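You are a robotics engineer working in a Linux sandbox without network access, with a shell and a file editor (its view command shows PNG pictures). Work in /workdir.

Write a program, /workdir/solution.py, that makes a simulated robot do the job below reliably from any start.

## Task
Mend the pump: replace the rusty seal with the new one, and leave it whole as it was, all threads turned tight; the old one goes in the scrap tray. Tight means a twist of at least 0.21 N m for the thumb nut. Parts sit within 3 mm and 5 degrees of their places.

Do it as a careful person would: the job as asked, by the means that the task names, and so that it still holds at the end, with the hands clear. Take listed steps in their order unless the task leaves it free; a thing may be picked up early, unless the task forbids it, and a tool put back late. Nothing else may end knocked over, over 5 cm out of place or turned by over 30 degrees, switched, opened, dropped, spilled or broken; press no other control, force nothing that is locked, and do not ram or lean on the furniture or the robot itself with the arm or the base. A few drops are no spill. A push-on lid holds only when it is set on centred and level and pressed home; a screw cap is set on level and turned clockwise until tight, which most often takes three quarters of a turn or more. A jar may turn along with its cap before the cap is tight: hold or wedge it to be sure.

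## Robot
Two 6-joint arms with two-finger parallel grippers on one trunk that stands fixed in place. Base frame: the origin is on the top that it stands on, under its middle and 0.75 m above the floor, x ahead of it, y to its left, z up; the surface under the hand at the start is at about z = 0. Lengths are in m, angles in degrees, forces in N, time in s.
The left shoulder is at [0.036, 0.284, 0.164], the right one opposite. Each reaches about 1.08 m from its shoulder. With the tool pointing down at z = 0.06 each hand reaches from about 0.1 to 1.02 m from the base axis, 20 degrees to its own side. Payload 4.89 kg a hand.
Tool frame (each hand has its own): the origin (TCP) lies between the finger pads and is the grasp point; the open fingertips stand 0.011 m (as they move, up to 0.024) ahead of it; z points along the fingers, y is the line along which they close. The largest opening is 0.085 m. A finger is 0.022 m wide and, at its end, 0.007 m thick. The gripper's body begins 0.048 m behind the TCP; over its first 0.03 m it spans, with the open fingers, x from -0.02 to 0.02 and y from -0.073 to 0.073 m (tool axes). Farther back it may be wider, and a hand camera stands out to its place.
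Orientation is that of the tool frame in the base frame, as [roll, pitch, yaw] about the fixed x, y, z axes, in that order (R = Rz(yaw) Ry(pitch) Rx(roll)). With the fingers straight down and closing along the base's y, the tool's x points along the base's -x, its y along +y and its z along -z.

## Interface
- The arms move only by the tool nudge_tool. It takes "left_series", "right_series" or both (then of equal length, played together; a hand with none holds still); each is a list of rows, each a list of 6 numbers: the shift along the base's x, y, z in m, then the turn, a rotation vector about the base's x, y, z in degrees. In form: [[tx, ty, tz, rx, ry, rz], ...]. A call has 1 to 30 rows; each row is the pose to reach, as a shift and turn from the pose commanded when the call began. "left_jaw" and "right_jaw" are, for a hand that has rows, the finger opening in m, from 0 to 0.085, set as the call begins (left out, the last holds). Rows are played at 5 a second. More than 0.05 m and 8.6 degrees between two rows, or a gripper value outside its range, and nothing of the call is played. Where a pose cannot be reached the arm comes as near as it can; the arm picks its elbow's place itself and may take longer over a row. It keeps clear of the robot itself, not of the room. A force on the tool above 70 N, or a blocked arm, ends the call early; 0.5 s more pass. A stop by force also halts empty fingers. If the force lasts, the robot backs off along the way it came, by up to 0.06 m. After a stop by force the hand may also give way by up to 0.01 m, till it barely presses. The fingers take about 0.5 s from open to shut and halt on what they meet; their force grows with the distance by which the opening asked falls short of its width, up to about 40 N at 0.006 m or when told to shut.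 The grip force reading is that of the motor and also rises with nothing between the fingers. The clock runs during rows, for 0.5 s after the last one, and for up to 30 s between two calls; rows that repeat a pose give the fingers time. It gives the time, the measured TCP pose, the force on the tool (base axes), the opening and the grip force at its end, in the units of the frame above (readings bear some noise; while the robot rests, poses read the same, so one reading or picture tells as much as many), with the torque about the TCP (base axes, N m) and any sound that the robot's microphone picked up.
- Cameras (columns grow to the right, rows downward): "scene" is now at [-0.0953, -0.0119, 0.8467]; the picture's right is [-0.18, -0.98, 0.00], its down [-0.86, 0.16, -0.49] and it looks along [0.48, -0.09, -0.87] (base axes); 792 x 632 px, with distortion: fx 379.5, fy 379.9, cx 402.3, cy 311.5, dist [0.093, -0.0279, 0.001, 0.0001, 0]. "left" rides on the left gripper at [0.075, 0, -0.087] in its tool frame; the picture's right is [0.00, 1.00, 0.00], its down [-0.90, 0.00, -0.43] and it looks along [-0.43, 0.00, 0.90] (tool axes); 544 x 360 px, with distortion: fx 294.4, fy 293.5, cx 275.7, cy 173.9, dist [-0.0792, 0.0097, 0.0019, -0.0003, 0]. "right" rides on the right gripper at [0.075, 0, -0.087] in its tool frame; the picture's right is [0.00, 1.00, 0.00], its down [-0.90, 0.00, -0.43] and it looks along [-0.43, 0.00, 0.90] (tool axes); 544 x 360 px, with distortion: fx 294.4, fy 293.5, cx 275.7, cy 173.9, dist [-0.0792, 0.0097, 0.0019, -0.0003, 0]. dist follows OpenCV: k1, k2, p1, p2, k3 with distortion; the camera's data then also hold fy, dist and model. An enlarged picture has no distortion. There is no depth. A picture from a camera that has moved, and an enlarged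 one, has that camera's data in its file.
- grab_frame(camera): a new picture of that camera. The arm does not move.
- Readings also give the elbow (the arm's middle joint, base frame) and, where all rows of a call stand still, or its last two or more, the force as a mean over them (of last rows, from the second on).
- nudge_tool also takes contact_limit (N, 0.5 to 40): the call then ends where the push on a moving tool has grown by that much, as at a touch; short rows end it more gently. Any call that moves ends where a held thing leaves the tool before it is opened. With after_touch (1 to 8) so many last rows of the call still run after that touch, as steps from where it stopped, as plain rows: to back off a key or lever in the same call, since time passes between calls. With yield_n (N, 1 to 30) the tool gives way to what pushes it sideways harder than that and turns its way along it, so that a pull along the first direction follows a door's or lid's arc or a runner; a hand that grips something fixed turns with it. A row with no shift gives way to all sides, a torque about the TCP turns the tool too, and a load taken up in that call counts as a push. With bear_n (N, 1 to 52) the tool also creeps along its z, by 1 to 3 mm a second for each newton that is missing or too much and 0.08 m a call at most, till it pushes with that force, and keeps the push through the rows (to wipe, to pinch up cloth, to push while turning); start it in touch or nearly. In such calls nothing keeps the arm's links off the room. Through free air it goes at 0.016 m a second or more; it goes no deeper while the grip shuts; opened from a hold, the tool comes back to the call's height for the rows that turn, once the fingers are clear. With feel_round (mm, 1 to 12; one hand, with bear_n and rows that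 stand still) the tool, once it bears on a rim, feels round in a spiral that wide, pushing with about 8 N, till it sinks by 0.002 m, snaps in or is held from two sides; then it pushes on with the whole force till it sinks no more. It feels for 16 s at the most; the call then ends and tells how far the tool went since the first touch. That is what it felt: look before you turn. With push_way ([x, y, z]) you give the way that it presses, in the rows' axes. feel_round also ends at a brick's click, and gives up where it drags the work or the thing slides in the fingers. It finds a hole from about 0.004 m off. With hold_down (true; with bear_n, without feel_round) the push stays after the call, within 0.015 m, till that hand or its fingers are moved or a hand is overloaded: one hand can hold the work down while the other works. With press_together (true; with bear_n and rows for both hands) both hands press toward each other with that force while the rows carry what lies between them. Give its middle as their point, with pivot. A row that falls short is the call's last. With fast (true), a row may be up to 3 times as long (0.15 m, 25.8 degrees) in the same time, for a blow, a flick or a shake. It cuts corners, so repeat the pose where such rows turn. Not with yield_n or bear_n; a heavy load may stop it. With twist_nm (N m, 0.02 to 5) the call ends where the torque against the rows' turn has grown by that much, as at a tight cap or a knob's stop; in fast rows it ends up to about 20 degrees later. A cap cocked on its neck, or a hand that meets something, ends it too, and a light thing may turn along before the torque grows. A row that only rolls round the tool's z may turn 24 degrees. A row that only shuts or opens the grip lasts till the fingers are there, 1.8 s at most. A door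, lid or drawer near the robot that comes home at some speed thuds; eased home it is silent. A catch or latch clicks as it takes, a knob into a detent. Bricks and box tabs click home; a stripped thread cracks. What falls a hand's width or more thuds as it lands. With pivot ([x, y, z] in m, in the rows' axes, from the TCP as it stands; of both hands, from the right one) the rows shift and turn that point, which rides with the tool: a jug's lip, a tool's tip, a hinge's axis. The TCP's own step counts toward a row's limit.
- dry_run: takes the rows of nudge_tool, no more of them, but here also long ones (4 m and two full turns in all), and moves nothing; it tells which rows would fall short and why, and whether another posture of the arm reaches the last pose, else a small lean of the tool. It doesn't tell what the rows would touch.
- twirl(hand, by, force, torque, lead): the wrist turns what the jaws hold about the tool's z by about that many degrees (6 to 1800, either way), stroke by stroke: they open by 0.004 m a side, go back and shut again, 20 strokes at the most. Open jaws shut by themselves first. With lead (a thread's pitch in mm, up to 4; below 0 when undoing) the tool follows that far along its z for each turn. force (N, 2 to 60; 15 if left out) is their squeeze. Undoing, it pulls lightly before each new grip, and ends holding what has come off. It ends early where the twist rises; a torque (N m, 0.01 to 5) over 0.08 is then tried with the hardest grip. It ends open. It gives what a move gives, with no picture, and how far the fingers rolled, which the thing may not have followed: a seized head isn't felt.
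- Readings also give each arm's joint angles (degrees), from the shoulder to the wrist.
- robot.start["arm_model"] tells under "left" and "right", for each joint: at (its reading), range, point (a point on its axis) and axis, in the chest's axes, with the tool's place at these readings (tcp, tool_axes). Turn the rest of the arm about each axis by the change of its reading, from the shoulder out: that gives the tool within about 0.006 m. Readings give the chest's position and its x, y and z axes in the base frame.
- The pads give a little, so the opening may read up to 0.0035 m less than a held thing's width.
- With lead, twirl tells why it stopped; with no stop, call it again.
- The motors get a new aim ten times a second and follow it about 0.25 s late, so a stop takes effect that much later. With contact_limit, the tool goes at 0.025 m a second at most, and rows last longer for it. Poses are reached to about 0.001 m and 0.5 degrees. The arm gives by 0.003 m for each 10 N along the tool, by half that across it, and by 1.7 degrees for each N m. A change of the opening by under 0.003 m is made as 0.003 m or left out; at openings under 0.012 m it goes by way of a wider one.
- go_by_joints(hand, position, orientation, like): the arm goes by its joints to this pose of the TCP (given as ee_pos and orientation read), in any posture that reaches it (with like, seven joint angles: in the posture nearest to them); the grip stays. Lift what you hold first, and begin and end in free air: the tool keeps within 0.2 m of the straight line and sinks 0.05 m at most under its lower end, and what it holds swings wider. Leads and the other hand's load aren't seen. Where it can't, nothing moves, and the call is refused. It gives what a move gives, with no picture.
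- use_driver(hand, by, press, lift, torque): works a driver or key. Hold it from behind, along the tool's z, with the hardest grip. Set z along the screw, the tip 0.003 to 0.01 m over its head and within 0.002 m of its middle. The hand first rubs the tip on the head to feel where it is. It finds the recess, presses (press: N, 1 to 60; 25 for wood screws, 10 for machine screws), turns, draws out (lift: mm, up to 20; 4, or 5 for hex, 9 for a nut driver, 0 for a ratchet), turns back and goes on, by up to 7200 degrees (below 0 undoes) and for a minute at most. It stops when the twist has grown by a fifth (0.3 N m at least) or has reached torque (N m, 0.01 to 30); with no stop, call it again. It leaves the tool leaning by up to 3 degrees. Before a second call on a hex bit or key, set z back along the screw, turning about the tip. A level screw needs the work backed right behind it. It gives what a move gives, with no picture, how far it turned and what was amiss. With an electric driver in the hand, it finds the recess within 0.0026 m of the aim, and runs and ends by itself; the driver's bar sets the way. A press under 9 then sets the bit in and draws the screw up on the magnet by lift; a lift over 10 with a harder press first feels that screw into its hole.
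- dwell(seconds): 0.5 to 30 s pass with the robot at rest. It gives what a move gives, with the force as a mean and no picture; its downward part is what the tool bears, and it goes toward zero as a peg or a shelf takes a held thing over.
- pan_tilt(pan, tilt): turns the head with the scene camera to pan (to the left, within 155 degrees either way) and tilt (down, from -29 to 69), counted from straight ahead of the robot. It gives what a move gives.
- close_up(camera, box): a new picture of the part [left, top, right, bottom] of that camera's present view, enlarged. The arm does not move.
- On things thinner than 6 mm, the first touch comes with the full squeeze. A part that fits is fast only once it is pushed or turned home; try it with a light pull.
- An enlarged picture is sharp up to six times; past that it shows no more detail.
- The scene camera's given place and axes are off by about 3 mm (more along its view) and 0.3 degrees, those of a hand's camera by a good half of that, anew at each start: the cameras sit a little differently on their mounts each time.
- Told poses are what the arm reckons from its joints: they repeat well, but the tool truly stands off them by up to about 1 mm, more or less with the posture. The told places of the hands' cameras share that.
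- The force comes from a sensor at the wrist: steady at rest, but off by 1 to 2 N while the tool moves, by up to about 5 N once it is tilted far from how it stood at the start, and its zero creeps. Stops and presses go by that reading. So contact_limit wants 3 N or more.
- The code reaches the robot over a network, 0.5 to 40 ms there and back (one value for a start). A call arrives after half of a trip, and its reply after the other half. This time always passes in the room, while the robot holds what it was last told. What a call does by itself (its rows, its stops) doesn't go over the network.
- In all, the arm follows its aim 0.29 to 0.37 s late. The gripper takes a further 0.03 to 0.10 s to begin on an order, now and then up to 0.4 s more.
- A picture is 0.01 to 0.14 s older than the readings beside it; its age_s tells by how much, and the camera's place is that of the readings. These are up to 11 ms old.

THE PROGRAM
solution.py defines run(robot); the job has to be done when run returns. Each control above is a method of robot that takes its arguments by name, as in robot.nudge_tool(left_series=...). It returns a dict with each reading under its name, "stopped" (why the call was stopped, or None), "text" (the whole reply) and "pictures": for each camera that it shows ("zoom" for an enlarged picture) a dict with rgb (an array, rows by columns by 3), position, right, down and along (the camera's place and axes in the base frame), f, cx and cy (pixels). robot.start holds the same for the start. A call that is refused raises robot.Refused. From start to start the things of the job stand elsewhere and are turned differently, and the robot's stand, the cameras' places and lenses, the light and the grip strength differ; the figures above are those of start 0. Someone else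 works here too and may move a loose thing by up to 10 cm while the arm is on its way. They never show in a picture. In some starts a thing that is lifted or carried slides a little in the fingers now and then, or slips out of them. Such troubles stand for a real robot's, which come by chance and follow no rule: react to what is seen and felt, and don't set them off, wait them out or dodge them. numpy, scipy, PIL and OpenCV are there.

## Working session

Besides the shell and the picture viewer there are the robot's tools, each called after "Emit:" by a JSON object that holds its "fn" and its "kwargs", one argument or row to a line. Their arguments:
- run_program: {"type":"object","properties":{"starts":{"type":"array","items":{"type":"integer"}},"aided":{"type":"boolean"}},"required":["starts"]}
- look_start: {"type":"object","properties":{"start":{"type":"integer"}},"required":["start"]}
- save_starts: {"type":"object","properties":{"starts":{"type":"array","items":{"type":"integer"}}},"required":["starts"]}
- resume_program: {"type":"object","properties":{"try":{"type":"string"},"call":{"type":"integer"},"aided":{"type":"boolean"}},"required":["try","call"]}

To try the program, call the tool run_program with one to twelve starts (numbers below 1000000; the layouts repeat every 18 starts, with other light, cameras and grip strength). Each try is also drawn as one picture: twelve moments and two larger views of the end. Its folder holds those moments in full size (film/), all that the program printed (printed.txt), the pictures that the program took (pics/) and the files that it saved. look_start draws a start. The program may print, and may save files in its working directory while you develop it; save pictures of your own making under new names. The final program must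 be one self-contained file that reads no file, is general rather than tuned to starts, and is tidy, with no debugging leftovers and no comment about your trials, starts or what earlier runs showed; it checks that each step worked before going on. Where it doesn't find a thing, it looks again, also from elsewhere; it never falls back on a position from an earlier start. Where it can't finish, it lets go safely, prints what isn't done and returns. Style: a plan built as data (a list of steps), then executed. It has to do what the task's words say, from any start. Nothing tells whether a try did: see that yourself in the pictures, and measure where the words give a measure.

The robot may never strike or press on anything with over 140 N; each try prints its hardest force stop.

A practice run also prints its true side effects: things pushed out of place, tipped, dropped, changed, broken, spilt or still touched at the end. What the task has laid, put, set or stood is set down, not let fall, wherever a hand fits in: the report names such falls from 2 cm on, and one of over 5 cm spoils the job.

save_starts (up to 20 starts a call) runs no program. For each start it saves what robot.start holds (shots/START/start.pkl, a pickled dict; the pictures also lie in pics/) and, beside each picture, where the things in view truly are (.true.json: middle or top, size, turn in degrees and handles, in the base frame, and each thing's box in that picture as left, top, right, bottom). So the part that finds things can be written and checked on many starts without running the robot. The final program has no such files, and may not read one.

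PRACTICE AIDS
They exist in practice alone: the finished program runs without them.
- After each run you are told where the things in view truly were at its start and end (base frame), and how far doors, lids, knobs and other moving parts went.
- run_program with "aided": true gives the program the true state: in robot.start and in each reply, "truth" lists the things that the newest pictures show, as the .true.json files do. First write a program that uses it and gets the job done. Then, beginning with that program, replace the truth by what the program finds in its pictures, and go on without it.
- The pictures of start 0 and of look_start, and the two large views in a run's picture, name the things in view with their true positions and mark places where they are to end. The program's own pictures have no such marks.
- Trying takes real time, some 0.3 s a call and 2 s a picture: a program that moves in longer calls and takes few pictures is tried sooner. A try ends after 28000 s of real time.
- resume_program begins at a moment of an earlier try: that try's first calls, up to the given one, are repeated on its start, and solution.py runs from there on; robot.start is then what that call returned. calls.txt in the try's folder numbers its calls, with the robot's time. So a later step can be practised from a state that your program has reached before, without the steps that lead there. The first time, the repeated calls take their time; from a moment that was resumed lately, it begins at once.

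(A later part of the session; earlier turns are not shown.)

```bash
cd /workdir; ls; ls dev; ls runs | tail -30; wc -l dev/p*.py
```

```text
dev
pics
runs
shots
solution.py
start0
v
build.sh
cap.py
e1.py
e2.py
e3.py
e4.py
e5.py
e6.py
e7.py
ed.py
ev.py
harness.py
inject.py
lg.py
lib0.py
m008.py
mast.py
mock.py
mont.py
p1_geom.py
p2_vision.py
p3_hand.py
p4_bench.py
p5_job.py
replay.py
stats.py
t1.py
t10.py
t2.py
t3.py
t4.py
t5.py
t6.py
t7.py
t8.py
t9.py
t_geom.py
trace.py
vis.py
011_start0
011_start11
011_start14
011_start16
011_start19
011_start2
011_start3
011_start30
011_start33
011_start4
011_start5
011_start7
012_start0
012_start11
012_start14
012_start2
012_start21
012_start5
013_start109
013_start112
013_start114
013_start115
013_start116
013_start117
013_start118
013_start120
013_start121
013_start123
013_start124
013_start125
  266 dev/p1_geom.py
  306 dev/p2_vision.py
  120 dev/p3_hand.py
  286 dev/p4_bench.py
  576 dev/p5_job.py
 1554 total
```

```bash
cd /workdir; cat dev/p5_job.py
```

```text
# ---------------------------------------------------------------- the work

HOME_YAW = 180.0                        # the camera faces the robot unless there is a reason for another way
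LEAN_RANGE = (-55.0, 35.0)              # how far the tool can lean at the bench, away from its camera and towards it
LOOKOUTS = [(0.25, -0.03, 0.43), (0.2, 0.2, 0.43), (0.3, -0.25, 0.43), (0.42, 0.05, 0.43)]
TWISTS = (0.0, -4.0, 4.0, -8.0, 8.0)    # by so much the pump may be turned from where it is thought to stand
TIGHT, TIGHTEN = 0.22, 0.3              # N m: the twist that a nut has to bear, and the one at which turning stops
TRIES = 8                               # for each step


class Mechanic:
    """Does the steps of the job with the right hand. Each step can be begun again after a mishap."""

    def __init__(self, robot):
        self.left, self.hand = Hand(robot, "left"), Hand(robot, "right")
        self.eye, self.bench = Eye(self.hand), Bench()
        self.held, self.grip = None, None   # the part in the fingers, and its pose in the tool's frame

    # ---- getting about

    def check(self, stop_expected=False):
        """After a move: is the part still in the fingers, and did the move run to its end?"""
        if self.held and self.hand.gap < 0.007:
            part = self.let_go(LOST)
            raise Trouble(f"the {part.name} slipped out of the fingers")
        if self.hand.stopped and not stop_expected:
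            raise Trouble(f"the arm stopped ({self.hand.stopped})")

    def go(self, goal, **options):
        self.hand.move(goal, **options)
        self.check()
        self.hand.settle()

    def feel(self, goal, force, step=0.002):
        """Go slowly towards the goal until something pushes back with that force; says whether it did."""
        touched = self.hand.move(goal, step=step, rest=0, contact_limit=force)
        self.check(stop_expected=True)
        return bool(touched)

    def room(self, poses, gap, load=None):
        return self.hand.shape.clearance(poses, gap, self.bench.obstacles(), load)

    def route(self, goal, gap):
        """The bends of the lowest clear way to the goal: up, across and down."""
        hand, load = self.hand, None
        if self.held:
            load = np.r_[self.grip.apply(self.held.middle), np.hypot(self.held.radius, self.held.height / 2)][None]
        for need in (0.02, 0.008, 0.0):
            for detour in ([], [hand.shape.rolled(np.array(LOOKOUTS[0]), -UP, 0.0)]):
                for z in np.arange(max(hand.aim.p[2], goal.p[2]), 0.52, 0.025):
                    bends = [Pose(at_height(pose.p, z), pose.R) for pose in (hand.aim, *detour, goal)]
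                    way = bends[:1] + [pose for a, b in zip(bends, bends[1:]) for pose in hand.line(a, b, 0.02)]
                    if self.room([pose.shifted(-0.01 * UP) for pose in way], gap, load).min() > need and hand.reaches(way):
                        return bends + [goal]
        raise NoWay("there is no clear way for the arm")

    def travel(self, goal, jaw=None):
        for bend in self.route(goal, max(self.hand.gap, jaw or 0)):
            if np.abs(self.hand.row(bend) * (1000, 1000, 1000, 1, 1, 1)).max() > 0.5:
                self.go(bend, jaw=jaw if bend is goal else None)
        if jaw is not None and abs(self.hand.gap - jaw) > 0.002:
            self.hand.set_jaw(jaw)

    def choose(self, options, gap, away):
        """Of (cost, tool pose) options, the cheapest that the arm can come down to by way of away(pose).

        Little room on the way adds to the cost.
        """
        queue = [(cost, k, pose, None) for k, (cost, pose) in enumerate(options)
                 if abs(self.hand.shape.roll(pose)) < ROLL_LIMIT - 5]
        heapq.heapify(queue)
        while queue:
            cost, k, pose, way = heapq.heappop(queue)
            if way is None:
                way = [away(pose).shifted(z * UP) for z in (0.2, 0.15, 0.1, 0.05, 0)] + self.hand.line(away(pose), pose, 0.02)
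                room = self.room(way, gap).min()
                if room > 0.006:
                    heapq.heappush(queue, (cost + 400 * max(0.02 - room, 0), k, pose, way))
            elif self.hand.reaches(way):
                return pose
        raise NoWay("the hand cannot get there")

    # ---- looking

    def look_from(self, poses, centre=None, radius=None):
        """Pictures from those of the poses that the arm can get to."""
        views = []
        for pose in poses:
            if self.room([pose], 0.085)[0] > 0.01 and self.hand.reaches([pose]):
                with contextlib.suppress(NoWay):
                    self.travel(pose, jaw=None if self.held else 0.085)
                    views.append(self.eye.look(centre, radius))
        return views

    def poses_around(self, p, yaws=(20, 110, 200, 290)):
        """Upright poses at p with the camera facing those ways, in the order that suits the wrist."""
        shape, p = self.hand.shape, np.array(p, float)
        rolls = sorted(np.clip(shape.roll(Pose(p, tool_down(yaw))), -ROLL_LIMIT, ROLL_LIMIT) for yaw in yaws)
        if self.hand.roll > (rolls[0] + rolls[-1]) / 2:
            rolls.reverse()
        return [shape.rolled(p, -UP, roll) for roll in rolls]

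    def look_at_pump(self, height, yaws):
        p = self.bench.pump.p
        return self.look_from(self.poses_around(p + height * UP, yaws), p + 0.16 * UP, 0.075)

    def look_for_pump(self):
        """The pump does not show where it stood: look for it from higher up."""
        bench, before = self.bench, self.bench.pump
        views = self.look_from(self.poses_around(at_height(before.p, LOOKOUTS[0][2])))
        if bench.find_pump(views):
            bench.fit_pump(views, 0.004, (8, 6, 4, 3, 2))
            if bench.fit_pump(self.look_at_pump(0.25, (60, 180, 300)), 0.003, (5, 4, 2, 1.2, 0.7, 0.5, 0.4), TWISTS):
                return
        bench.place_pump(before)

    def check_pump(self, part=None, height=0.225):
        """Look into the pump from two sides to bring its place up to date, and to see that a part just fitted sits right."""
        bench, facing = self.bench, HOME_YAW
        if part:
            part.state, part.pose = SEATED, bench.pump * part.seat
            facing = azimuth(part.pose.p - bench.pump.p) if part.seat.p[:2].any() else facing
        views = self.look_at_pump(height, (facing - 65, facing + 65))
        found = bench.fit_pump(views, 0.002, (4, 2, 1.2, 0.7, 0.5, 0.4), TWISTS)
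        if part and not (found and bench.confirm(part, views, slack=(0.001, 0.001, 0.002, 2.0, 2.0, 1.0)) and bench.is_home(part)):
            part.state = LOST
            raise Trouble(f"the {part.name} does not sit in its place")
        if not found:
            self.look_for_pump()
        bench.place_pump(bench.pump)

    def take_stock(self):
        """After a mishap the pump may have shifted."""
        if self.bench.pump and not self.held:
            self.check_pump(height=0.26)

    def examine(self, part, place):
        """Look at that place from three sides to see whether the part is there and how it lies."""
        views = []
        for side in (180.0, 300.0, 60.0):
            options = [(abs(aside) / 5 + abs(lean - 20) / 4 + 80 * back, Pose(place, tool_down(side + aside, lean)).backed(back))
                       for aside in (0, -25, 25, -50, 50) for lean in (20, 0, -15) for back in (0.11, 0.17, 0.24, 0.31)]
            with contextlib.suppress(NoWay):
                pose = self.choose(options, 0.085, lambda pose: pose.shifted(0.01 * UP))
                views += self.look_from([pose], place, part.radius + 0.03)
        return len(views) > 1 and self.bench.make_out(part, views, place)

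    def search(self, part):
        """Find a part: first around the place where it was last seen, then all over the bench."""
        stations, tried = list(LOOKOUTS), []
        if part.pose is not None:
            stations.insert(0, at_height(part.pose.p, 0.3))
        for station in stations:
            for place in self.bench.sightings(part, self.look_from(self.poses_around(station)), tried):
                if self.examine(part, place):
                    part.state = RESTING
                    return
                tried.append(place)
        raise Trouble(f"the {part.name} was not found")

    def sits(self, part):
        """Whether the part is in its place in the pump; a lost one is looked for first."""
        if part.state == LOST:
            self.search(part)
            if self.bench.is_home(part):
                part.state = SEATED
        return part.state == SEATED

    def check_grip(self):
        """Look at the part in the fingers and note how it sits; returns the view, and whether the part has slid."""
        part, tool = self.held, self.hand.pose
        view = self.eye.look((tool * self.grip).apply(part.middle + 0.01 * UP), max(part.radius, 0.05) + 0.015)
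        pose, axes = view.tool * self.grip, view.tool.R
        steady = fit_edges([view], part.shape, pose, (0.0003, 0.0002, 0.0002, 0.2, 0.4, 0.4), axes=axes, reaches=(1.2, 0.7, 0.5, 0.4))
        shifts = grid(0.009, 0.001, axes[:, 0], axes[:, 2])
        best = shifts[np.argmax(edge_scores([view], part.shape, pose, shifts, 0.001))]
        free = fit_edges([view], part.shape, pose.shifted(best), (0.002, 0.0003, 0.002, 0.3, 2.0, 1.0), axes=axes)
        # One view tells a shift across the line of sight far better than one along it.
        before, now = pose.apply(part.middle), free.pose.apply(part.middle)
        across = np.linalg.norm(np.cross(now - before, unit(before - view.camera.p)))
        slid = free.share > steady.share + (0.05 if across > 0.001 else 0.22)
        self.grip = view.tool.inverse() * (free if slid else steady).pose
        return view, slid

    # ---- taking and leaving

    def grasps(self, part):
        """Ways to take the part as (cost, tool pose).

        The best ones let the hand set it down upright; one that lies in a tight place may be taken by its faces.
        """
        axis, handle = part.pose.R[:, 2], part.shape[part.handle, 4:].mean()
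        level = unit(np.cross(UP if part.pose.tilt > 10 else heading(HOME_YAW), axis))
        holds = [(turn(clock * axis) @ level, -axis, handle, 0) for clock in np.arange(0.0, 360.0, 15.0)]
        holds += [(side * axis, np.cross(level, axis), part.height / 2, 300) for side in (-1, 1)]
        for y, ahead, height, extra in holds:
            anchor = part.pose.apply(height * UP)
            headroom = anchor[2] - part.lowest(part.pose) - 0.002
            for pitch in np.arange(-170.0, 181.0, 10.0):
                z = turn(pitch * y) @ ahead
                x = np.cross(y, z)
                if z[2] < -0.55 and abs(y[2]) < 0.65:
                    depth = min(handle - part.tips, (headroom - 0.011 * abs(x[2])) / -z[2])
                    tilt_left = abs(pitch + np.clip(-pitch, *LEAN_RANGE))
                    cost = extra + tilt_left + 0.4 * abs(pitch) + 0.01 * abs(wrap(azimuth(x) - HOME_YAW))
                    if depth > -0.002:
                        yield cost, Pose(anchor, np.stack([x, y, z], 1)).backed(tip_reach(part.width) - depth)

    def best_grasp(self, part):
        try:
            return self.choose(self.grasps(part), part.jaw, lambda pose: pose.backed(0.1))
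        except NoWay:
            part.state = LOST
            raise Trouble(f"the fingers cannot get at the {part.name}") from None

    def close_in(self, part, grasp):
        """Bring the open fingers about the part, looking on the way whether it is still there."""
        hold = part.pose.inverse() * grasp
        self.travel(grasp.backed(0.1), jaw=part.jaw)
        for back in (0.1, 0.04, 0.0):
            goal = (part.pose * hold).backed(back)
            if back == 0.04:
                self.go(goal)
            blocked_way = back == 0 and self.feel(goal, 6, step=0.004)
            if blocked_way or not self.bench.confirm(part, [self.eye.look(part.centre, part.radius + 0.015)]):
                part.state = LOST
                self.go(grasp.backed(0.1))
                raise Trouble(f"the {part.name} is not where it was")
        if np.linalg.norm((part.pose * hold).p - self.hand.aim.p) > 0.001:
            self.go(part.pose * hold)

    def grasp(self, part):
        """Shut the fingers on the part and note how it sits in them."""
        self.hand.set_jaw(0.0)
        view = self.eye.look(part.centre, part.radius + 0.015)
        span = part.height if abs(view.tool.R[:, 1] @ part.pose.R[:, 2]) > 0.7 else part.width
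        if not self.bench.confirm(part, [view]) or abs(self.hand.gap + 0.001 - span) > 0.004:
            part.state = LOST
            self.hand.set_jaw(part.jaw)
            self.go(self.hand.aim.backed(0.06))
            raise Trouble(f"the fingers did not get hold of the {part.name}")
        self.held, self.grip, part.state = part, view.tool.inverse() * part.pose, HELD

    def let_go(self, state):
        part, self.held = self.held, None
        part.pose, part.state = self.hand.pose * self.grip, state
        return part

    def release(self, state):
        """Open the fingers and raise the hand."""
        part = self.let_go(state)
        self.hand.set_jaw(part.jaw)
        self.go(self.hand.aim.shifted(0.06 * UP), step=0.015)
        return part

    def lift(self):
        """Lift the held part; in the pump it is drawn straight up, off the shaft or the studs."""
        aim = self.hand.aim
        if self.feel(aim.shifted(0.05 * UP) if aim.p[2] > HOUSING[:, 4].min() else aim.backed(0.05), 15, step=0.005):
            raise Trouble(f"the {self.release(LOST).name} is stuck")

    def take(self, part):
        """Get the part into the fingers and off its support."""
        if self.held is not part:
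            if part.state == LOST:
                self.search(part)
            self.close_in(part, self.best_grasp(part))
            self.grasp(part)
            self.lift()

    @property
    def pitch(self):
        """The lean of the tool at which the part in the fingers stands upright; none if it is held by its faces."""
        x, y, z = self.grip.R[:, 2]
        return float(np.degrees(np.arctan2(-x, -z))) if abs(y) < 0.7 else 0.0

    def take_square(self, part):
        """Take the part from straight above; one that lies or is badly placed is first stood on a free spot."""
        for _ in range(6):
            self.take(part)
            if self.grip.tilt > 175:
                return
            self.set_down(self.bench.free_spots(part))
        raise Trouble(f"the {part.name} could not be stood upright")

    def set_down(self, spots, leans=(0,)):
        """Set the held part down on the first of the spots that suits, as nearly upright as the hand can."""
        part, hand, options = self.held, self.hand, []
        lean = np.clip(self.pitch, *LEAN_RANGE)
        for extra in leans:
            for yaw in np.arange(-180.0, 180.0, 20.0):
                tool = Pose(np.zeros(3), tool_down(HOME_YAW + yaw, lean + extra))
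                balls = gripper_balls(part.jaw)
                lowest = min(part.lowest(tool * self.grip), (tool.apply(balls[:, :3])[:, 2] - balls[:, 3]).min() - 0.0015)
                offset = at_height((tool * self.grip).apply(part.middle), lowest)
                options += [(0.5 * k + 0.02 * abs(yaw) + 0.3 * abs(extra), tool.shifted(spot - offset)) for k, spot in enumerate(spots)]
        goal = self.choose(options, part.jaw, lambda pose: pose.shifted(0.05 * UP))
        self.travel(goal.shifted(0.05 * UP))
        before = self.grip
        self.check_grip()
        goal = goal.shifted(max((goal * before).p[2] - (goal * self.grip).p[2], 0) * UP)
        if self.feel(goal.shifted(0.01 * UP), 5, step=0.005):
            self.go(goal.shifted(0.06 * UP))
            self.bench.rule_out(hand.pose.p)
            raise Trouble(f"something is in the way of the {part.name}")
        self.feel(goal.shifted(-0.012 * UP), 4)
        self.release(RESTING)
        if part.pose.tilt < 30:
            part.pose = Pose(at_height(part.pose.p, spots[0][2]), swing(part.pose.R[:, 2], UP) @ part.pose.R)
        seen = self.bench.confirm(part, [self.eye.look(part.centre, part.radius + 0.015)])
        if not (seen and part.pose.tilt < 30 or self.examine(part, part.centre)):
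            part.state = LOST

    def insert(self, part, rise=0.0, slack=0.002):
        """Lower the held part into its place, till it rests within the slack of that much above it."""
        hand, bench = self.hand, self.bench

        def tool_at(spin):
            return (bench.pump * part.seat * standing(rise * UP, spin)) * self.grip.inverse()

        spins = np.arange(-180.0, 180.0, 15.0) if not part.symmetry else np.array([0.0, -1, 1]) * part.symmetry
        clear = (STUD_TOP + 0.006 - part.seat.p[2] - rise) * UP
        hover = clear + 0.022 * UP
        options = [(0.02 * abs(spin), tool_at(spin)) for spin in spins]
        chosen = self.choose(options, part.jaw, lambda pose: pose.shifted(hover))
        spin = next(spin for spin, (_, pose) in zip(spins, options) if pose is chosen)
        self.travel(tool_at(spin).shifted(hover))
        for aside in [np.zeros(3)] * 2 + list(0.0008 * heading(np.arange(0.0, 360.0, 90.0))):
            view, slid = self.check_grip()
            if slid and part.radius < 0.02:     # too small to tell exactly how it now sits, so it is taken anew
                break
            hiding = [(part.shape, view.tool * self.grip)]
            if part.threaded:
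                bench.fit_stud(part, view, hiding)
            else:
                bench.fit_pump([view], 0.0003, (1.2, 0.7, 0.5, 0.4), others=hiding)
            goal = tool_at(spin).shifted(aside)
            self.go(goal.shifted(clear), step=0.012)
            self.feel(goal.shifted(-0.008 * UP), 8)
            if hand.pose.p[2] - goal.p[2] < slack:
                return
            self.go(goal.shifted(hover), step=0.01)
        self.set_down(bench.free_spots(part))
        raise Trouble(f"the {part.name} did not go into its place")

    def over_stud(self, nut, roll):
        """The tool's pose for turning a nut where it now sits on its stud."""
        stud = (self.bench.pump * nut.seat).p
        return self.hand.shape.rolled(at_height(stud, nut.pose.p[2] + nut.tips + tip_reach(nut.width)), -UP, roll)

    def stroke(self, nut, angle, **options):
        """Grip the nut and turn it clockwise by that angle, following its thread as far as its seat."""
        roll, lead = self.hand.roll, PITCH if angle < 0 or nut.pose.p[2] > nut.seat.p[2] else 0.0
        self.hand.spin(angle, 0.0, lead, **options)
        nut.pose = nut.pose.shifted(-lead * (self.hand.roll - roll) / 360 * UP)

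    # ---- the steps of the plan

    def clear_view(self):
        """Swing the idle left arm aside."""
        self.left.move(self.left.shape.rolled(np.array([0.2, 0.9, 0.45]), -UP, 60.0))
        self.bench.fixtures += self.left.shape.solids(self.left.pose, self.left.gap)

    def survey(self):
        """Find the pump, the tray and the new seal, and true the camera's seat against the pump."""
        bench, views = self.bench, []
        self.eye.mount = Pose(np.zeros(3))
        for lookout in LOOKOUTS:
            views += self.look_from(self.poses_around(lookout))
            if bench.find_pump(views) and bench.find_tray(views):
                break
        else:
            raise Trouble("the pump or the scrap tray was not found")
        bench.chart_room(views)
        bench.fit_pump(views, 0.004, (8, 6, 4, 3, 2))
        close = self.look_at_pump(0.3, (0, 120, 240)) + self.look_at_pump(0.225, (60, 180, 300))
        for reaches in ((5, 4, 3, 2, 1.2), (2, 1.2, 0.7, 0.5, 0.4)):
            fit = bench.fit_pump(close + views, 0.003, reaches, mount_slack=(0.002, 0.2))
            if not fit:
                raise Trouble("the pump could not be made out")
            self.eye.mount = self.eye.mount * fit.mount
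            bench.fit_pump(close, 0.002, (4, 2, 1.2, 0.7, 0.5, 0.4), TWISTS)
        seal = bench.parts["new seal"]
        if any(bench.confirm(seal, views, standing(at_height(place, 0.0))) for place in bench.sightings(seal, views)):
            seal.state = RESTING
        else:
            self.search(seal)

    def unscrew(self, nut):
        hand = self.hand
        if nut.state == LOST:
            self.search(nut)
        if self.held is not nut and self.bench.on_stud(nut):
            self.close_in(nut, self.over_stud(nut, ROLL_LIMIT))
            nut.state, top = RESTING, nut.seat.p[2] + THREAD
            for _ in range(12):
                self.stroke(nut, -ROLL_LIMIT - hand.roll)
                if nut.pose.p[2] > top - 0.0008 and self.comes_off():
                    break
                hand.set_jaw(nut.width + 0.009)
                hand.spin(ROLL_LIMIT - hand.roll, None)
            else:
                raise Trouble(f"{nut.name} does not come off")
            self.held, nut.state = nut, HELD
            self.grip = hand.aim.inverse() * standing(hand.aim.p - (nut.tips + tip_reach(nut.width)) * UP)
            self.lift()
        self.lay_aside(nut)

    def comes_off(self, pull=0.0024):
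        """Pull lightly at what is in the fingers; if it stays fast the hand goes back."""
        hand = self.hand
        hand.play([np.zeros(6)] * 2)
        start, force = hand.aim, hand.force[2]
        hand.move(start.shifted(pull * UP), rest=2)
        if force - hand.force[2] < 3.5:
            return True
        hand.move(start, rest=0)
        return False

    def lay_aside(self, part):
        self.take(part)
        self.set_down(self.bench.free_spots(part))
        self.check_pump()

    def pull_off(self, cap):
        hand = self.hand
        if self.sits(cap):
            self.close_in(cap, self.best_grasp(cap))
            self.grasp(cap)
            start, force = hand.aim, hand.force[2]
            for pull in np.arange(0.003, 0.0161, 0.001):
                hand.move(start.shifted(pull * UP), rest=2)
                self.check()
                if force - hand.force[2] < 4 or hand.pose.p[2] > start.p[2] + 0.003:
                    break
            if force - hand.force[2] >= 4:
                self.go(start, step=0.002)
                self.release(SEATED)
                raise Trouble("the shaft cap does not come off")
            self.lift()
        self.lay_aside(cap)

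    def look_for_tray(self):
        """Bring the tray's place up to date; returns the views that show it."""
        for station in (at_height(self.bench.tray.p, 0.3), *LOOKOUTS):
            views = self.look_from(self.poses_around(station, (HOME_YAW - 90, HOME_YAW, HOME_YAW + 90)))
            if self.bench.find_tray(views):
                return views
        raise Trouble("the scrap tray was not found")

    def in_scrap(self, seal):
        views = self.look_for_tray()
        if seal.state == LOST or seal.state == RESTING and not self.bench.confirm(seal, views):
            seal.state = LOST
            self.search(seal)
        return seal.state == RESTING and self.bench.in_tray(seal)

    def scrap(self, seal):
        if self.in_scrap(seal):
            return
        self.take(seal)
        spots = np.array(sorted(grid(0.023, 0.015), key=np.linalg.norm)) + TRAY_FLOOR * UP
        self.set_down(list(self.bench.tray.apply(spots)), leans=(0, -15, 15, -30, 30))
        if not self.in_scrap(seal):
            raise Trouble("the rusty seal is not in the tray")
        self.check_pump()

    def fit(self, part):
        if self.sits(part):
            return
        self.take_square(part)
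        self.insert(part)
        self.release(LOST)
        self.check_pump(part)

    def press_on(self, cap):
        if self.sits(cap):
            return
        self.take_square(cap)
        self.insert(cap, slack=0.009)
        self.feel(self.hand.aim.shifted(-0.03 * UP), 40)
        if self.comes_off(0.0018):
            self.lift()
            self.set_down(self.bench.free_spots(cap))
            raise Trouble("the shaft cap does not hold")
        self.release(LOST)
        self.check_pump(cap)

    def screw_on(self, nut):
        hand = self.hand
        if nut.state == LOST:
            self.search(nut)
        if self.held is nut or not self.bench.on_stud(nut):
            self.take_square(nut)
            self.insert(nut, rise=THREAD, slack=0.003)
            self.release(RESTING)
            nut.pose = self.bench.pump * nut.seat.shifted(THREAD * UP)
        self.close_in(nut, self.over_stud(nut, -ROLL_LIMIT))
        nut.state = RESTING
        for _ in range(14):
            if nut.pose.p[2] > nut.seat.p[2] + 0.0016:
                self.stroke(nut, ROLL_LIMIT - hand.roll, twist_nm=TIGHTEN)
            else:
                self.stroke(nut, min(ROLL_LIMIT - hand.roll, 280), rate=10.0, twist_nm=TIGHTEN)
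            tight = "torque" in (hand.stopped or "") and abs(hand.torque[2]) > TIGHT
            hand.set_jaw(nut.width + 0.009)
            if tight:
                break
            hand.spin(-ROLL_LIMIT - hand.roll, None)
        self.go(hand.aim.backed(0.05), step=0.015)
        if tight and nut.pose.p[2] > nut.seat.p[2] + 0.002:
            self.unscrew(nut)
            raise Trouble(f"{nut.name} bound on its thread and was taken off again")
        self.check_pump(nut)
        if not tight:
            nut.state = RESTING
            raise Trouble(f"{nut.name} does not get tight")

    def withdraw(self):
        self.travel(self.hand.shape.rolled(np.array([0.35, -0.2, 0.43]), -UP, 0.0), jaw=0.085)

    def lower(self):
        """Set the held part down on whatever is under the hand."""
        self.feel(Pose(at_height(self.hand.aim.p, 0.0), self.hand.aim.R), 4, step=0.005)
        self.release(LOST)

    def give_up(self):
        """Set down what is held and get the hand clear."""
        for action in (lambda: self.held and self.set_down(self.bench.free_spots(self.held)),
                       lambda: self.held and self.lower(),
                       lambda: self.held or self.withdraw()):
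            with contextlib.suppress(Trouble, self.hand.robot.Refused):
                action()


def make_plan(mechanic):
    """The job as a list of steps, each as (what it does, action, parts it handles)."""
    part = mechanic.bench.parts
    nuts = [part[f"nut {k}"] for k in (1, 2, 3)]
    return [("swing the left arm aside", mechanic.clear_view, []),
            ("find the pump and the scrap tray", mechanic.survey, []),
            *[(f"unscrew {nut.name}", mechanic.unscrew, [nut]) for nut in nuts],
            ("take off the cover", mechanic.lay_aside, [part["cover"]]),
            ("take out the diffuser", mechanic.lay_aside, [part["diffuser"]]),
            ("pull off the shaft cap", mechanic.pull_off, [part["shaft cap"]]),
            ("take out the impeller", mechanic.lay_aside, [part["impeller"]]),
            ("put the rusty seal in the scrap tray", mechanic.scrap, [part["rusty seal"]]),
            ("fit the new seal", mechanic.fit, [part["new seal"]]),
            ("fit the impeller", mechanic.fit, [part["impeller"]]),
            ("press on the shaft cap", mechanic.press_on, [part["shaft cap"]]),
            ("fit the diffuser", mechanic.fit, [part["diffuser"]]),
            ("fit the cover", mechanic.fit, [part["cover"]]),
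            *[(f"screw {nut.name} tight", mechanic.screw_on, [nut]) for nut in nuts],
            ("see that the rusty seal still lies in the tray", mechanic.scrap, [part["rusty seal"]]),
            ("draw the hand clear", mechanic.withdraw, [])]


def run(robot):
    mechanic = Mechanic(robot)
    plan = make_plan(mechanic)
    for number, (task, action, parts) in enumerate(plan):
        for attempt in range(TRIES):
            try:
                if attempt:
                    mechanic.take_stock()
                action(*parts)
                break
            except (Trouble, robot.Refused) as trouble:
                print(f"{task}: {trouble}")
        else:
            mechanic.give_up()
            print("Not done: " + "; ".join(step[0] for step in plan[number:]) + ".")
            return
    print("The pump is mended.")
```

```bash
cd /workdir; cat dev/p4_bench.py dev/p3_hand.py
```

```text
# ---------------------------------------------------------------- the pump and its parts

STUDS = 0.062 * heading(np.array([0.0, 120.0, 240.0]))
STUD_TOP, PITCH, THREAD = 0.1785, 0.00125, 0.0075
TRAY_FLOOR = 0.004
SEATED, RESTING, HELD, LOST = "seated", "resting", "held", "lost"


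def at_studs(*ring):
    return [(*(1000 * stud[:2]), *ring) for stud in STUDS]


HOUSING = rings_mm((0, 0, 53.9, 43.4, 147, 154), (0, 0, 53.9, 36.9, 125, 147), (0, 0, 5, 0, 125, 164),
                   *at_studs(10, 0, 140, 154), *at_studs(4, 0, 154, 178.5))
RING_SHIFT = np.array([[1, 0, 0, 0, 0, 0], [0, 1, 0, 0, 0, 0], [0, 0, 0, 0, 1, 1]])
SPOUT = (0, -0.088, 0.12), (0.036, -0.04, 0.152)
MOTOR = rings_mm((0, 0, 53.9, 0, 110, 125), (0, 0, 64, 0, 0, 110))


@dataclass(eq=False)
class Part:
    """A loose part. Its frame has its origin in the middle of its foot, with z along its axis."""
    name: str
    shape: np.ndarray
    colours: tuple          # one for each ring
    seat: Pose              # its place in the pump
    handle: int             # the ring by which it is taken
    tips: float             # how near its foot the fingertips may come
    symmetry: float = 0.0   # the turn after which it looks the same; 0 if it is round
    threaded: bool = False
    state: str = SEATED
    pose: Pose = None

    @property
    def width(self):
        return 2 * self.shape[self.handle, 2]

    @property
    def jaw(self):
        """The opening with which the fingers come to it and leave it."""
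        return self.width + 0.014

    @property
    def radius(self):
        return float((np.hypot(self.shape[:, 0], self.shape[:, 1]) + self.shape[:, 2]).max())

    @property
    def height(self):
        return float(self.shape[:, 5].max())

    @property
    def middle(self):
        """The middle of its bulk, in its own frame."""
        return np.average(self.shape[:, 4:].mean(1), weights=self.shape[:, 2] ** 2) * UP

    @property
    def centre(self):
        return self.pose.apply(self.middle)

    def lowest(self, pose):
        return float(pose.apply(outline(self.shape, UP)[0])[:, 2].min())

    def colour_centre(self, views, place, alike):
        """The point near that place at which the views agree best on its colours, apart from things alike."""
        points = place + ball(0.02 + 0.4 * self.radius, 0.001 + 0.03 * self.radius)
        points, votes = points[points[:, 2] > 0.004], 0.0
        for view in views:
            mask = view.apart_from(alike) * sum(view.mask(colour) for colour in set(self.colours) - {"dark"})
            votes += view.sample(cv2.GaussianBlur(mask, (0, 0), 0.6 * self.radius / view.pixel_size(place)), points[None])[0]
        return points[votes >= 0.9 * votes.max()].mean(0)

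    def colour_share(self, views, pose, others):
        """How much of its surface, at that pose, shows the right colour in the views."""
        out, hits = heading(np.arange(0.0, 360.0, 15.0)), [[0.0]]
        for (x, y, radius, bore, low, high), colour in zip(self.shape, self.colours):
            if colour == "dark":
                continue
            bands = [(radius, (low + high) / 2)] + [(0.65 * radius + 0.35 * bore, z) for z in (low, high)]
            skin = pose.apply(np.concatenate([r * out + (x, y, z) for r, z in bands]))
            for view in views:
                hits.append(view.sample(view.mask(colour), skin[None])[0][in_sight(view, skin, [(self.shape, pose), *others])])
        return float(np.concatenate(hits).mean())


def make_parts():
    seal = rings_mm((0, 0, 12.65, 6, 0, 4), (0, 0, 12.9, 6, 4, 12))
    nut = rings_mm((0, 0, 9, 4.4, 0, 5), (0, 0, 13.65, 4.4, 5, 15.7))
    cover = rings_mm((0, 0, 53.8, 20, 0, 7), (0, 0, 24.9, 10.95, 7, 25.7), (0, 0, 15.9, 10.95, 25.7, 44),
                     *at_studs(9.95, 4.65, 0, 7))
    parts = [Part("rusty seal", seal, ("dark", "rust"), standing(0.125 * UP), 1, 0.0035),
             Part("new seal", seal, ("dark", "blue"), standing(0.125 * UP), 1, 0.0035, state=LOST),
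             Part("impeller", rings_mm((0, 0, 34.75, 5.65, 0, 2.8), (0, 0, 11.8, 5.65, 2.8, 19.6)),
                  ("brass", "brass"), standing(0.137 * UP), 1, 0.011),
             Part("shaft cap", rings_mm((0, 0, 9.6, 5, 0, 13.8), (0, 0, 5, 0, 10, 13.8)),
                  ("red", "red"), standing(0.157 * UP), 0, 0.003),
             Part("diffuser", rings_mm((0, 0, 40.9, 14, 0, 6.3), (0, 0, 18.8, 14, 6.3, 21.8)),
                  ("white", "white"), standing(0.147 * UP), 1, 0.01),
             Part("cover", cover, ("teal", "teal", "brass") + ("teal",) * 3, standing(0.154 * UP), 2, 0.0295, 120.0)]
    parts += [Part(f"nut {k + 1}", nut, ("brass", "brass"), standing(stud + 0.161 * UP), 1, 0.004, threaded=True)
              for k, stud in enumerate(STUDS)]
    return {part.name: part for part in parts}


# ---------------------------------------------------------------- what is known of the bench

BENCH_BOUNDS = (-0.2, 0.8, -0.7, 0.7)
HANDY = np.array([0.37, -0.1, 0.0])     # around here the right hand moves most freely


class Bench:
    """Where the things on the bench are, as the pictures have shown it."""

    def __init__(self):
        self.parts = make_parts()
        self.pump = self.tray = self.cells = self.room = None
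        self.fixtures, self.backdrop = list(MAST), []

    def bodies(self, but=None):
        """The pump and the parts that are known to rest somewhere, each as (shape, pose)."""
        if self.pump is None:
            return []
        return [(HOUSING, self.pump), (MOTOR, self.pump)] + [
            (part.shape, part.pose) for part in self.parts.values() if part is not but and part.state in (SEATED, RESTING)]

    def obstacles(self):
        solids = self.fixtures + self.backdrop + [solid_rings(*body) for body in self.bodies()]
        if self.pump is not None:
            solids += [solid_box(self.pump, (-0.072, -0.03, 0.04), (0, 0.03, 0.11)),
                       solid_box(self.pump, *SPOUT)]
        return solids + ([solid_tray(self.tray)] if self.tray is not None else [])

    def alike(self, part):
        """The hulls of the known things that could be taken for the part: much on the bench is of brass."""
        if "brass" not in part.colours:
            return []
        return [self.tray.apply(corners(*TRAY)), self.pump.apply(corners(*SPOUT))] + [
            other.pose.apply(outline(other.shape[np.array(other.colours) == "brass"], UP)[0]) for other in self.parts.values()
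            if other is not part and other.state in (SEATED, RESTING) and "brass" in other.colours]

    def place_pump(self, pose):
        self.pump = pose
        for part in self.parts.values():
            if part.state == SEATED:
                part.pose = pose * part.seat

    def find_pump(self, views):
        """Find the pump by its top and its spout and, unless its cover is off, by its inlet and its nuts."""
        chart = Chart(views, BENCH_BOUNDS, 0.004)
        spout = (chart.layer("brass", 0.14), patch(0.005, 0.03, -0.085, -0.06))
        if self.parts["cover"].state in (SEATED, LOST):
            marks = [(chart.layer("teal", 0.161), annulus(0.028, 0.05), 0.3), (*spout, 0.2),
                     (chart.layer("brass", 0.198), annulus(0.011, 0.016), 0.25),
                     (chart.layer("brass", 0.177), STUDS[:, None] + grid(0.012, 0.003), 0.25)]
        else:
            teal = chart.layer("teal", 0.154)
            marks = [(teal, annulus(0.045, 0.053), 0.4), (teal, STUDS[:, None] + annulus(0.005, 0.01), 0.3), (*spout, 0.3)]
        pose, score = chart.best(marks, np.arange(0.0, 360.0, 4.0))
        if score > 0.5:
            self.place_pump(pose)
        return score > 0.5

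    def fit_pump(self, views, slack, reaches, twists=(0.0,), others=(), mount_slack=(0, 0)):
        """Bring the pump's place up to date by its housing, cover and nuts. None unless every view shows it there."""
        outer = [part for part in self.parts.values() if part.state == SEATED and (part.symmetry or part.threaded)]
        shape = np.vstack([HOUSING] + [part.shape + part.seat.p @ RING_SHIFT for part in outer])
        hiding = [body for body in self.bodies()[1:] if all(body[1] is not part.pose for part in outer)] + list(others)
        fit = max((fit_edges(views, shape, self.pump * standing(np.zeros(3), twist), (slack, slack, 0, 0, 0, 1000 * slack),
                             hiding, reaches=reaches, mount_slack=mount_slack) for twist in twists), key=lambda fit: fit.share)
        if fit.worst < 0.33:
            return None
        self.place_pump(fit.pose)
        return fit

    def fit_stud(self, nut, view, others):
        """Bring the pump's place up to date by the nut's stud alone, as the cover has some play on it."""
        seat = self.pump * nut.seat
        fit = fit_edges([view], rings_mm((0, 0, 4, 0, 0, 1000 * (STUD_TOP - seat.p[2]))), seat, (0.0006, 0.0006, 0, 0, 0, 0),
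                        self.bodies()[1:] + others, reaches=(1.5, 1.0, 0.7, 0.5, 0.4))
        if fit.share > 0.4:
            self.place_pump(self.pump.shifted(fit.pose.p - seat.p))

    def find_tray(self, views, others=()):
        """Find the tray; where it is known already, only if the views show enough of its surroundings."""
        chart, self.tray, before = Chart(views, BENCH_BOUNDS, 0.004), None, self.tray
        brass = chart.layer("brass", 0.015, self.obstacles() + list(others))
        rim = patch(-0.08, 0.08, -0.07, 0.07)
        rim = rim[(np.abs(rim[..., :2]) > (0.068, 0.058)).any(-1)]
        pose, score = chart.best([(brass, patch(-0.057, 0.057, -0.047, 0.047), 1), (brass, rim, -1)], np.arange(0.0, 180.0, 4.0))
        self.tray = pose if score > 0.55 else before
        return score > 0.55

    def chart_room(self, views):
        """Chart the bare bench, the wall behind it and the leaflet that stands before the wall."""
        chart = Chart(views, BENCH_BOUNDS, 0.004)
        bare, white = chart.bare(), chart.layer("white", 0.0)
        self.cells = chart.cells
        self.room = chart.step * cv2.distanceTransform(np.pad(bare, 1).astype(np.uint8), cv2.DIST_L2, 5)[1:-1, 1:-1]
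        wall = chart.cells[bare.sum(1) * chart.step > 0.15, 0, 0].max()
        self.backdrop = [lambda P: wall - P[..., 0]]
        bare, edge, beyond = bare.astype(np.float32), patch(0, 0.03, 0, 0.42), patch(0, 0.03, -0.05, 0)
        leaflet, score = chart.best([(white - bare, edge, 1), (bare, edge - (0.03, 0, 0), 1), (bare - white, beyond, 0.3),
                                     (bare, beyond + (0, 0.05, 0), -0.3)],
                                    np.arange(-60.0, 61.0, 3.0), chart.cells[..., 0] < wall - 0.12)
        if score > 1.3:
            self.backdrop.append(solid_easel(leaflet))

    def rule_out(self, p):
        self.room = np.minimum(self.room, np.linalg.norm(self.cells - at_height(p, 0), axis=-1) - 0.04)

    def free_spots(self, part, count=16):
        """Places to set a part down, apart from each other, the handiest first."""
        cells = self.cells[::2, ::2][self.room[::2, ::2] > part.radius + 0.03]
        cells = cells[np.min([solid(cells + 0.005 * UP) for solid in self.obstacles()], 0) > part.radius + 0.04]
        spots = []
        for cell in cells[np.argsort(np.linalg.norm(cells - HANDY, axis=1))]:
            if len(spots) < count and all(gap_xy(cell, spot) > 0.04 for spot in spots):
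                spots.append(cell)
        return spots

    def sightings(self, part, views, tried=(), count=3):
        """Untried places, on the bench or in the pump, at which the views show a patch like the part; likeliest first."""
        x, y, _ = self.pump.p
        levels = [(BENCH_BOUNDS, 0.01)] + [((x - 0.08, x + 0.08, y - 0.08, y + 0.08), z) for z in (0.134, 0.15, 0.168, 0.186)]
        found, known, alike = [], self.obstacles(), self.alike(part)
        for bounds, z in levels:
            chart = Chart(views, bounds, 0.003)
            layer = sum(chart.layer(colour, z, known, alike) * (0.35 if colour == "dark" else 1) for colour in set(part.colours))
            scores, _ = chart.match([(layer, grid(0.9 * part.radius, 0.002), 1),
                                     (layer, annulus(part.radius + 0.009, part.radius + 0.02), -1.5)])
            peaks = (scores > 0.12) & (scores == cv2.dilate(scores, np.ones((15, 15))))
            found += [(score, cell + z * UP) for score, cell in zip(scores[peaks], chart.cells[peaks])]
        best, last = [], self.pump.p if part.pose is None else part.pose.p
        for _, place in sorted(found, key=lambda item: gap_xy(item[1], last) - item[0]):
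            if len(best) < count and all(np.linalg.norm(place - other) > 0.025 for other in [*best, *tried]):
                best.append(place)
        return best

    def confirm(self, part, views, pose=None, slack=(0.002, 0.002, 0, 0, 0, 3.0)):
        """Whether the views show the part about at that pose, or else its last one; if so its pose is corrected."""
        others = self.bodies(but=part)
        fit = fit_edges(views, part.shape, pose or part.pose, slack, others, reaches=(3, 2, 1.2, 0.7, 0.5, 0.4))
        if fit.share < 0.35 or part.colour_share(views, fit.pose, others) < max(0.9 - fit.share, 0.1):
            return False
        part.pose = fit.pose
        return True

    def make_out(self, part, views, place):
        """Work out how the part lies, if it is near that place, from views on several sides of it."""
        others, blur = self.bodies(but=part), 0.0006 + 0.1 * part.radius
        centre, shifts = part.colour_centre(views, place, self.alike(part)), ball(3.1 * blur, blur)
        last, starts = part.pose, []
        for R in attitudes(part.symmetry):
            R = R @ turn((last.yaw if last else 0.0) * UP)
            pose = Pose(centre - R @ part.middle, R)
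            if part.lowest(pose) > -3 * blur:
                scores = edge_scores(views, part.shape, pose, shifts, blur, others)
                starts.append((scores.max(), pose.shifted(shifts[scores.argmax()])))
        fits = [fit_edges(views, part.shape, pose, (0.003,) * 3 + (10.0,) * 3, others, reaches=np.geomspace(1500 * blur, 0.5, 8))
                for _, pose in sorted(starts, key=lambda start: -start[0])[:25]]
        fits = [fit for fit in fits if part.lowest(fit.pose) > -0.003]
        if not fits:
            return False
        pose = max(fits, key=lambda fit: sum(fit.counts) * (
            fit.share + 0.5 * part.colour_share(views, fit.pose, others) - 0.8)).pose
        if pose.tilt < 5 and abs(pose.p[2]) < 0.002:
            pose = Pose(at_height(pose.p, 0.0), swing(pose.R[:, 2], UP) @ pose.R)
        return self.confirm(part, views, pose)

    def is_home(self, part):
        """Whether the part was last seen in its place in the pump."""
        error = (self.pump * part.seat).inverse() * part.pose
        return gap_xy(error.p, (0, 0)) < 0.0022 and abs(error.p[2]) < 0.0016 and error.tilt < 3.5

    def on_stud(self, nut):
        """Whether the nut is on one of the studs; if so, that stud becomes its own."""
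        for other in self.parts.values():
            error = (self.pump * other.seat).inverse() * nut.pose
            if other.threaded and gap_xy(error.p, (0, 0)) < 0.003 and abs(error.p[2]) < 0.012 and error.tilt < 12:
                nut.seat, other.seat = other.seat, nut.seat
                return True
        return False

    def in_tray(self, part):
        return bool((np.abs(self.tray.inverse().apply(part.centre)) < (0.055, 0.045, 0.025)).all())


# ---------------------------------------------------------------- a hand and its camera

ROLL_LIMIT = 168.0


class Hand:
    """One arm with its gripper. It keeps track of the pose that it was last told to hold."""

    def __init__(self, robot, side):
        self.robot, self.side = robot, side
        self.shape = ArmShape(robot.start, side)
        self.read(robot.start)
        self.aim = self.pose

    def read(self, reply):
        def reading(name):
            return np.array(reply[f"{self.side}_{name}"], float)
        self.pose = Pose(reading("ee_pos"), Rotation.from_euler("xyz", reading("orientation"), degrees=True).as_matrix())
        self.force, self.torque, self.gap = reading("ft_force"), reading("ft_torque"), float(reading("finger_gap"))
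        self.stopped = reply.get("stopped")
        if any(key.startswith(f"{self.side} hand out of reach") for key in reply):
            self.stopped = self.stopped or "a pose was out of reach"

    @property
    def roll(self):
        return self.shape.roll(self.aim)

    def row(self, pose):
        return np.r_[pose.p - self.aim.p, turn_between(self.aim.R, pose.R)]

    def series(self, rows):
        return {f"{self.side}_series": np.round(rows, 6).tolist()}

    def reaches(self, poses):
        """Whether the arm can go over to the first of these poses and on through the others."""
        poses = self.line(Pose(at_height(self.aim.p, max(self.aim.p[2], poses[0].p[2])), self.aim.R), poses[0], 0.1) + poses
        rows = [np.zeros(6)]
        for k in np.unique(np.linspace(0, len(poses) - 1, 30).round().astype(int)):
            row = self.row(poses[k])
            other_way = row - np.r_[0, 0, 0, 360 * unit(row[3:])]
            rows.append(min(row, other_way, key=lambda row: np.linalg.norm(row - rows[-1])))
        try:
            return f"{self.side} hand would fall short" not in self.robot.dry_run(**self.series(rows[1:]))
        except self.robot.Refused:
            return False

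    def play(self, rows, jaw=None, **options):
        """Play one call's rows; returns why it stopped early, or None."""
        if jaw is not None:
            options[f"{self.side}_jaw"] = float(jaw)
        self.read(self.robot.nudge_tool(**self.series(rows), **options))
        shift, rotation = rows[-1][:3], rows[-1][3:]
        if not self.stopped:
            self.aim = Pose(self.aim.p + shift, turn(rotation) @ self.aim.R)
        elif "on the row's line" in self.stopped:
            self.aim = self.aim.shifted(unit(shift) * ((self.pose.p - self.aim.p) @ unit(shift)))
        else:
            self.aim = self.pose
        return self.stopped

    def settle(self):
        """In free air the readings scatter about the aim, so they show where it really lies."""
        error = 0.3 * self.row(self.pose)
        self.aim = Pose(self.aim.p + error[:3], turn(error[3:]) @ self.aim.R)

    def line(self, start, goal, step=0.04):
        """Poses along the straight way, with the wrist rolling the way that keeps it within its range."""
        z0, z1 = start.R[:, 2], goal.R[:, 2]
        roll0, roll1 = self.shape.roll(start), self.shape.roll(goal)
        count = int(np.ceil(max(np.linalg.norm(goal.p - start.p) / step, abs(roll1 - roll0) / 8.0, 1)))
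        while True:
            poses = [self.shape.rolled(start.p + t * (goal.p - start.p), unit(z0 + t * (z1 - z0)),
                                       roll0 + t * (roll1 - roll0)) for t in np.arange(1, count + 1) / count]
            if max(np.linalg.norm(turn_between(a.R, b.R)) for a, b in zip([start] + poses, poses)) < 8.4:
                return poses
            count += 1 + count // 8

    def move(self, goal, jaw=None, step=0.04, rest=1, **options):
        """Go straight to the goal, by that step a row, and rest there for so many rows."""
        poses = self.line(self.aim, goal, step) + [goal] * rest
        while poses:
            rows = [self.row(poses.pop(0))]
            while poses and len(rows) < 30 and np.linalg.norm(self.row(poses[0])[3:]) < 165:
                rows.append(self.row(poses.pop(0)))
            if self.play(rows, jaw, **options):
                break
            jaw = None
        return self.stopped

    def spin(self, angle, jaw, lead=0.0, rate=23.0, **options):
        """Set the jaw, then roll about the tool's z while going along it by lead for each turn."""
        z, count = self.aim.R[:, 2], max(int(np.ceil(abs(angle) / rate)), 1)
        return self.play([np.r_[z * lead / 360, z] * angle * k / count for k in range(count + 1)], jaw, **options)

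    def set_jaw(self, jaw):
        return self.play([np.zeros(6)], jaw)


class Eye:
    """The camera on a hand."""

    def __init__(self, hand):
        self.hand, self.mount = hand, Pose(np.zeros(3))
        self.lens = View(hand.robot.start["pictures"][hand.side], self.mount, self.mount, 0.0)
        self.seat = hand.pose.inverse() * self.lens.camera

    def look(self, centre=None, radius=None):
        """A picture, enlarged about a ball if one is given."""
        robot, side = self.hand.robot, self.hand.side
        if centre is None:
            picture = robot.grab_frame(camera=side)["pictures"][side]
        else:
            self.lens.camera = self.hand.pose * self.seat
            frame = np.array(self.lens.image.shape[1::-1])
            size = frame * np.clip(2 * radius / self.lens.pixel_size(centre) / frame[1], 0.3, 0.95)
            corner = np.clip(self.lens.project(centre) - size / 2, 0, frame - size)
            picture = robot.close_up(camera=side, box=np.r_[corner, corner + size].astype(int).tolist())["pictures"]["zoom"]
        return View(picture, self.seat, self.mount, self.hand.gap)
```

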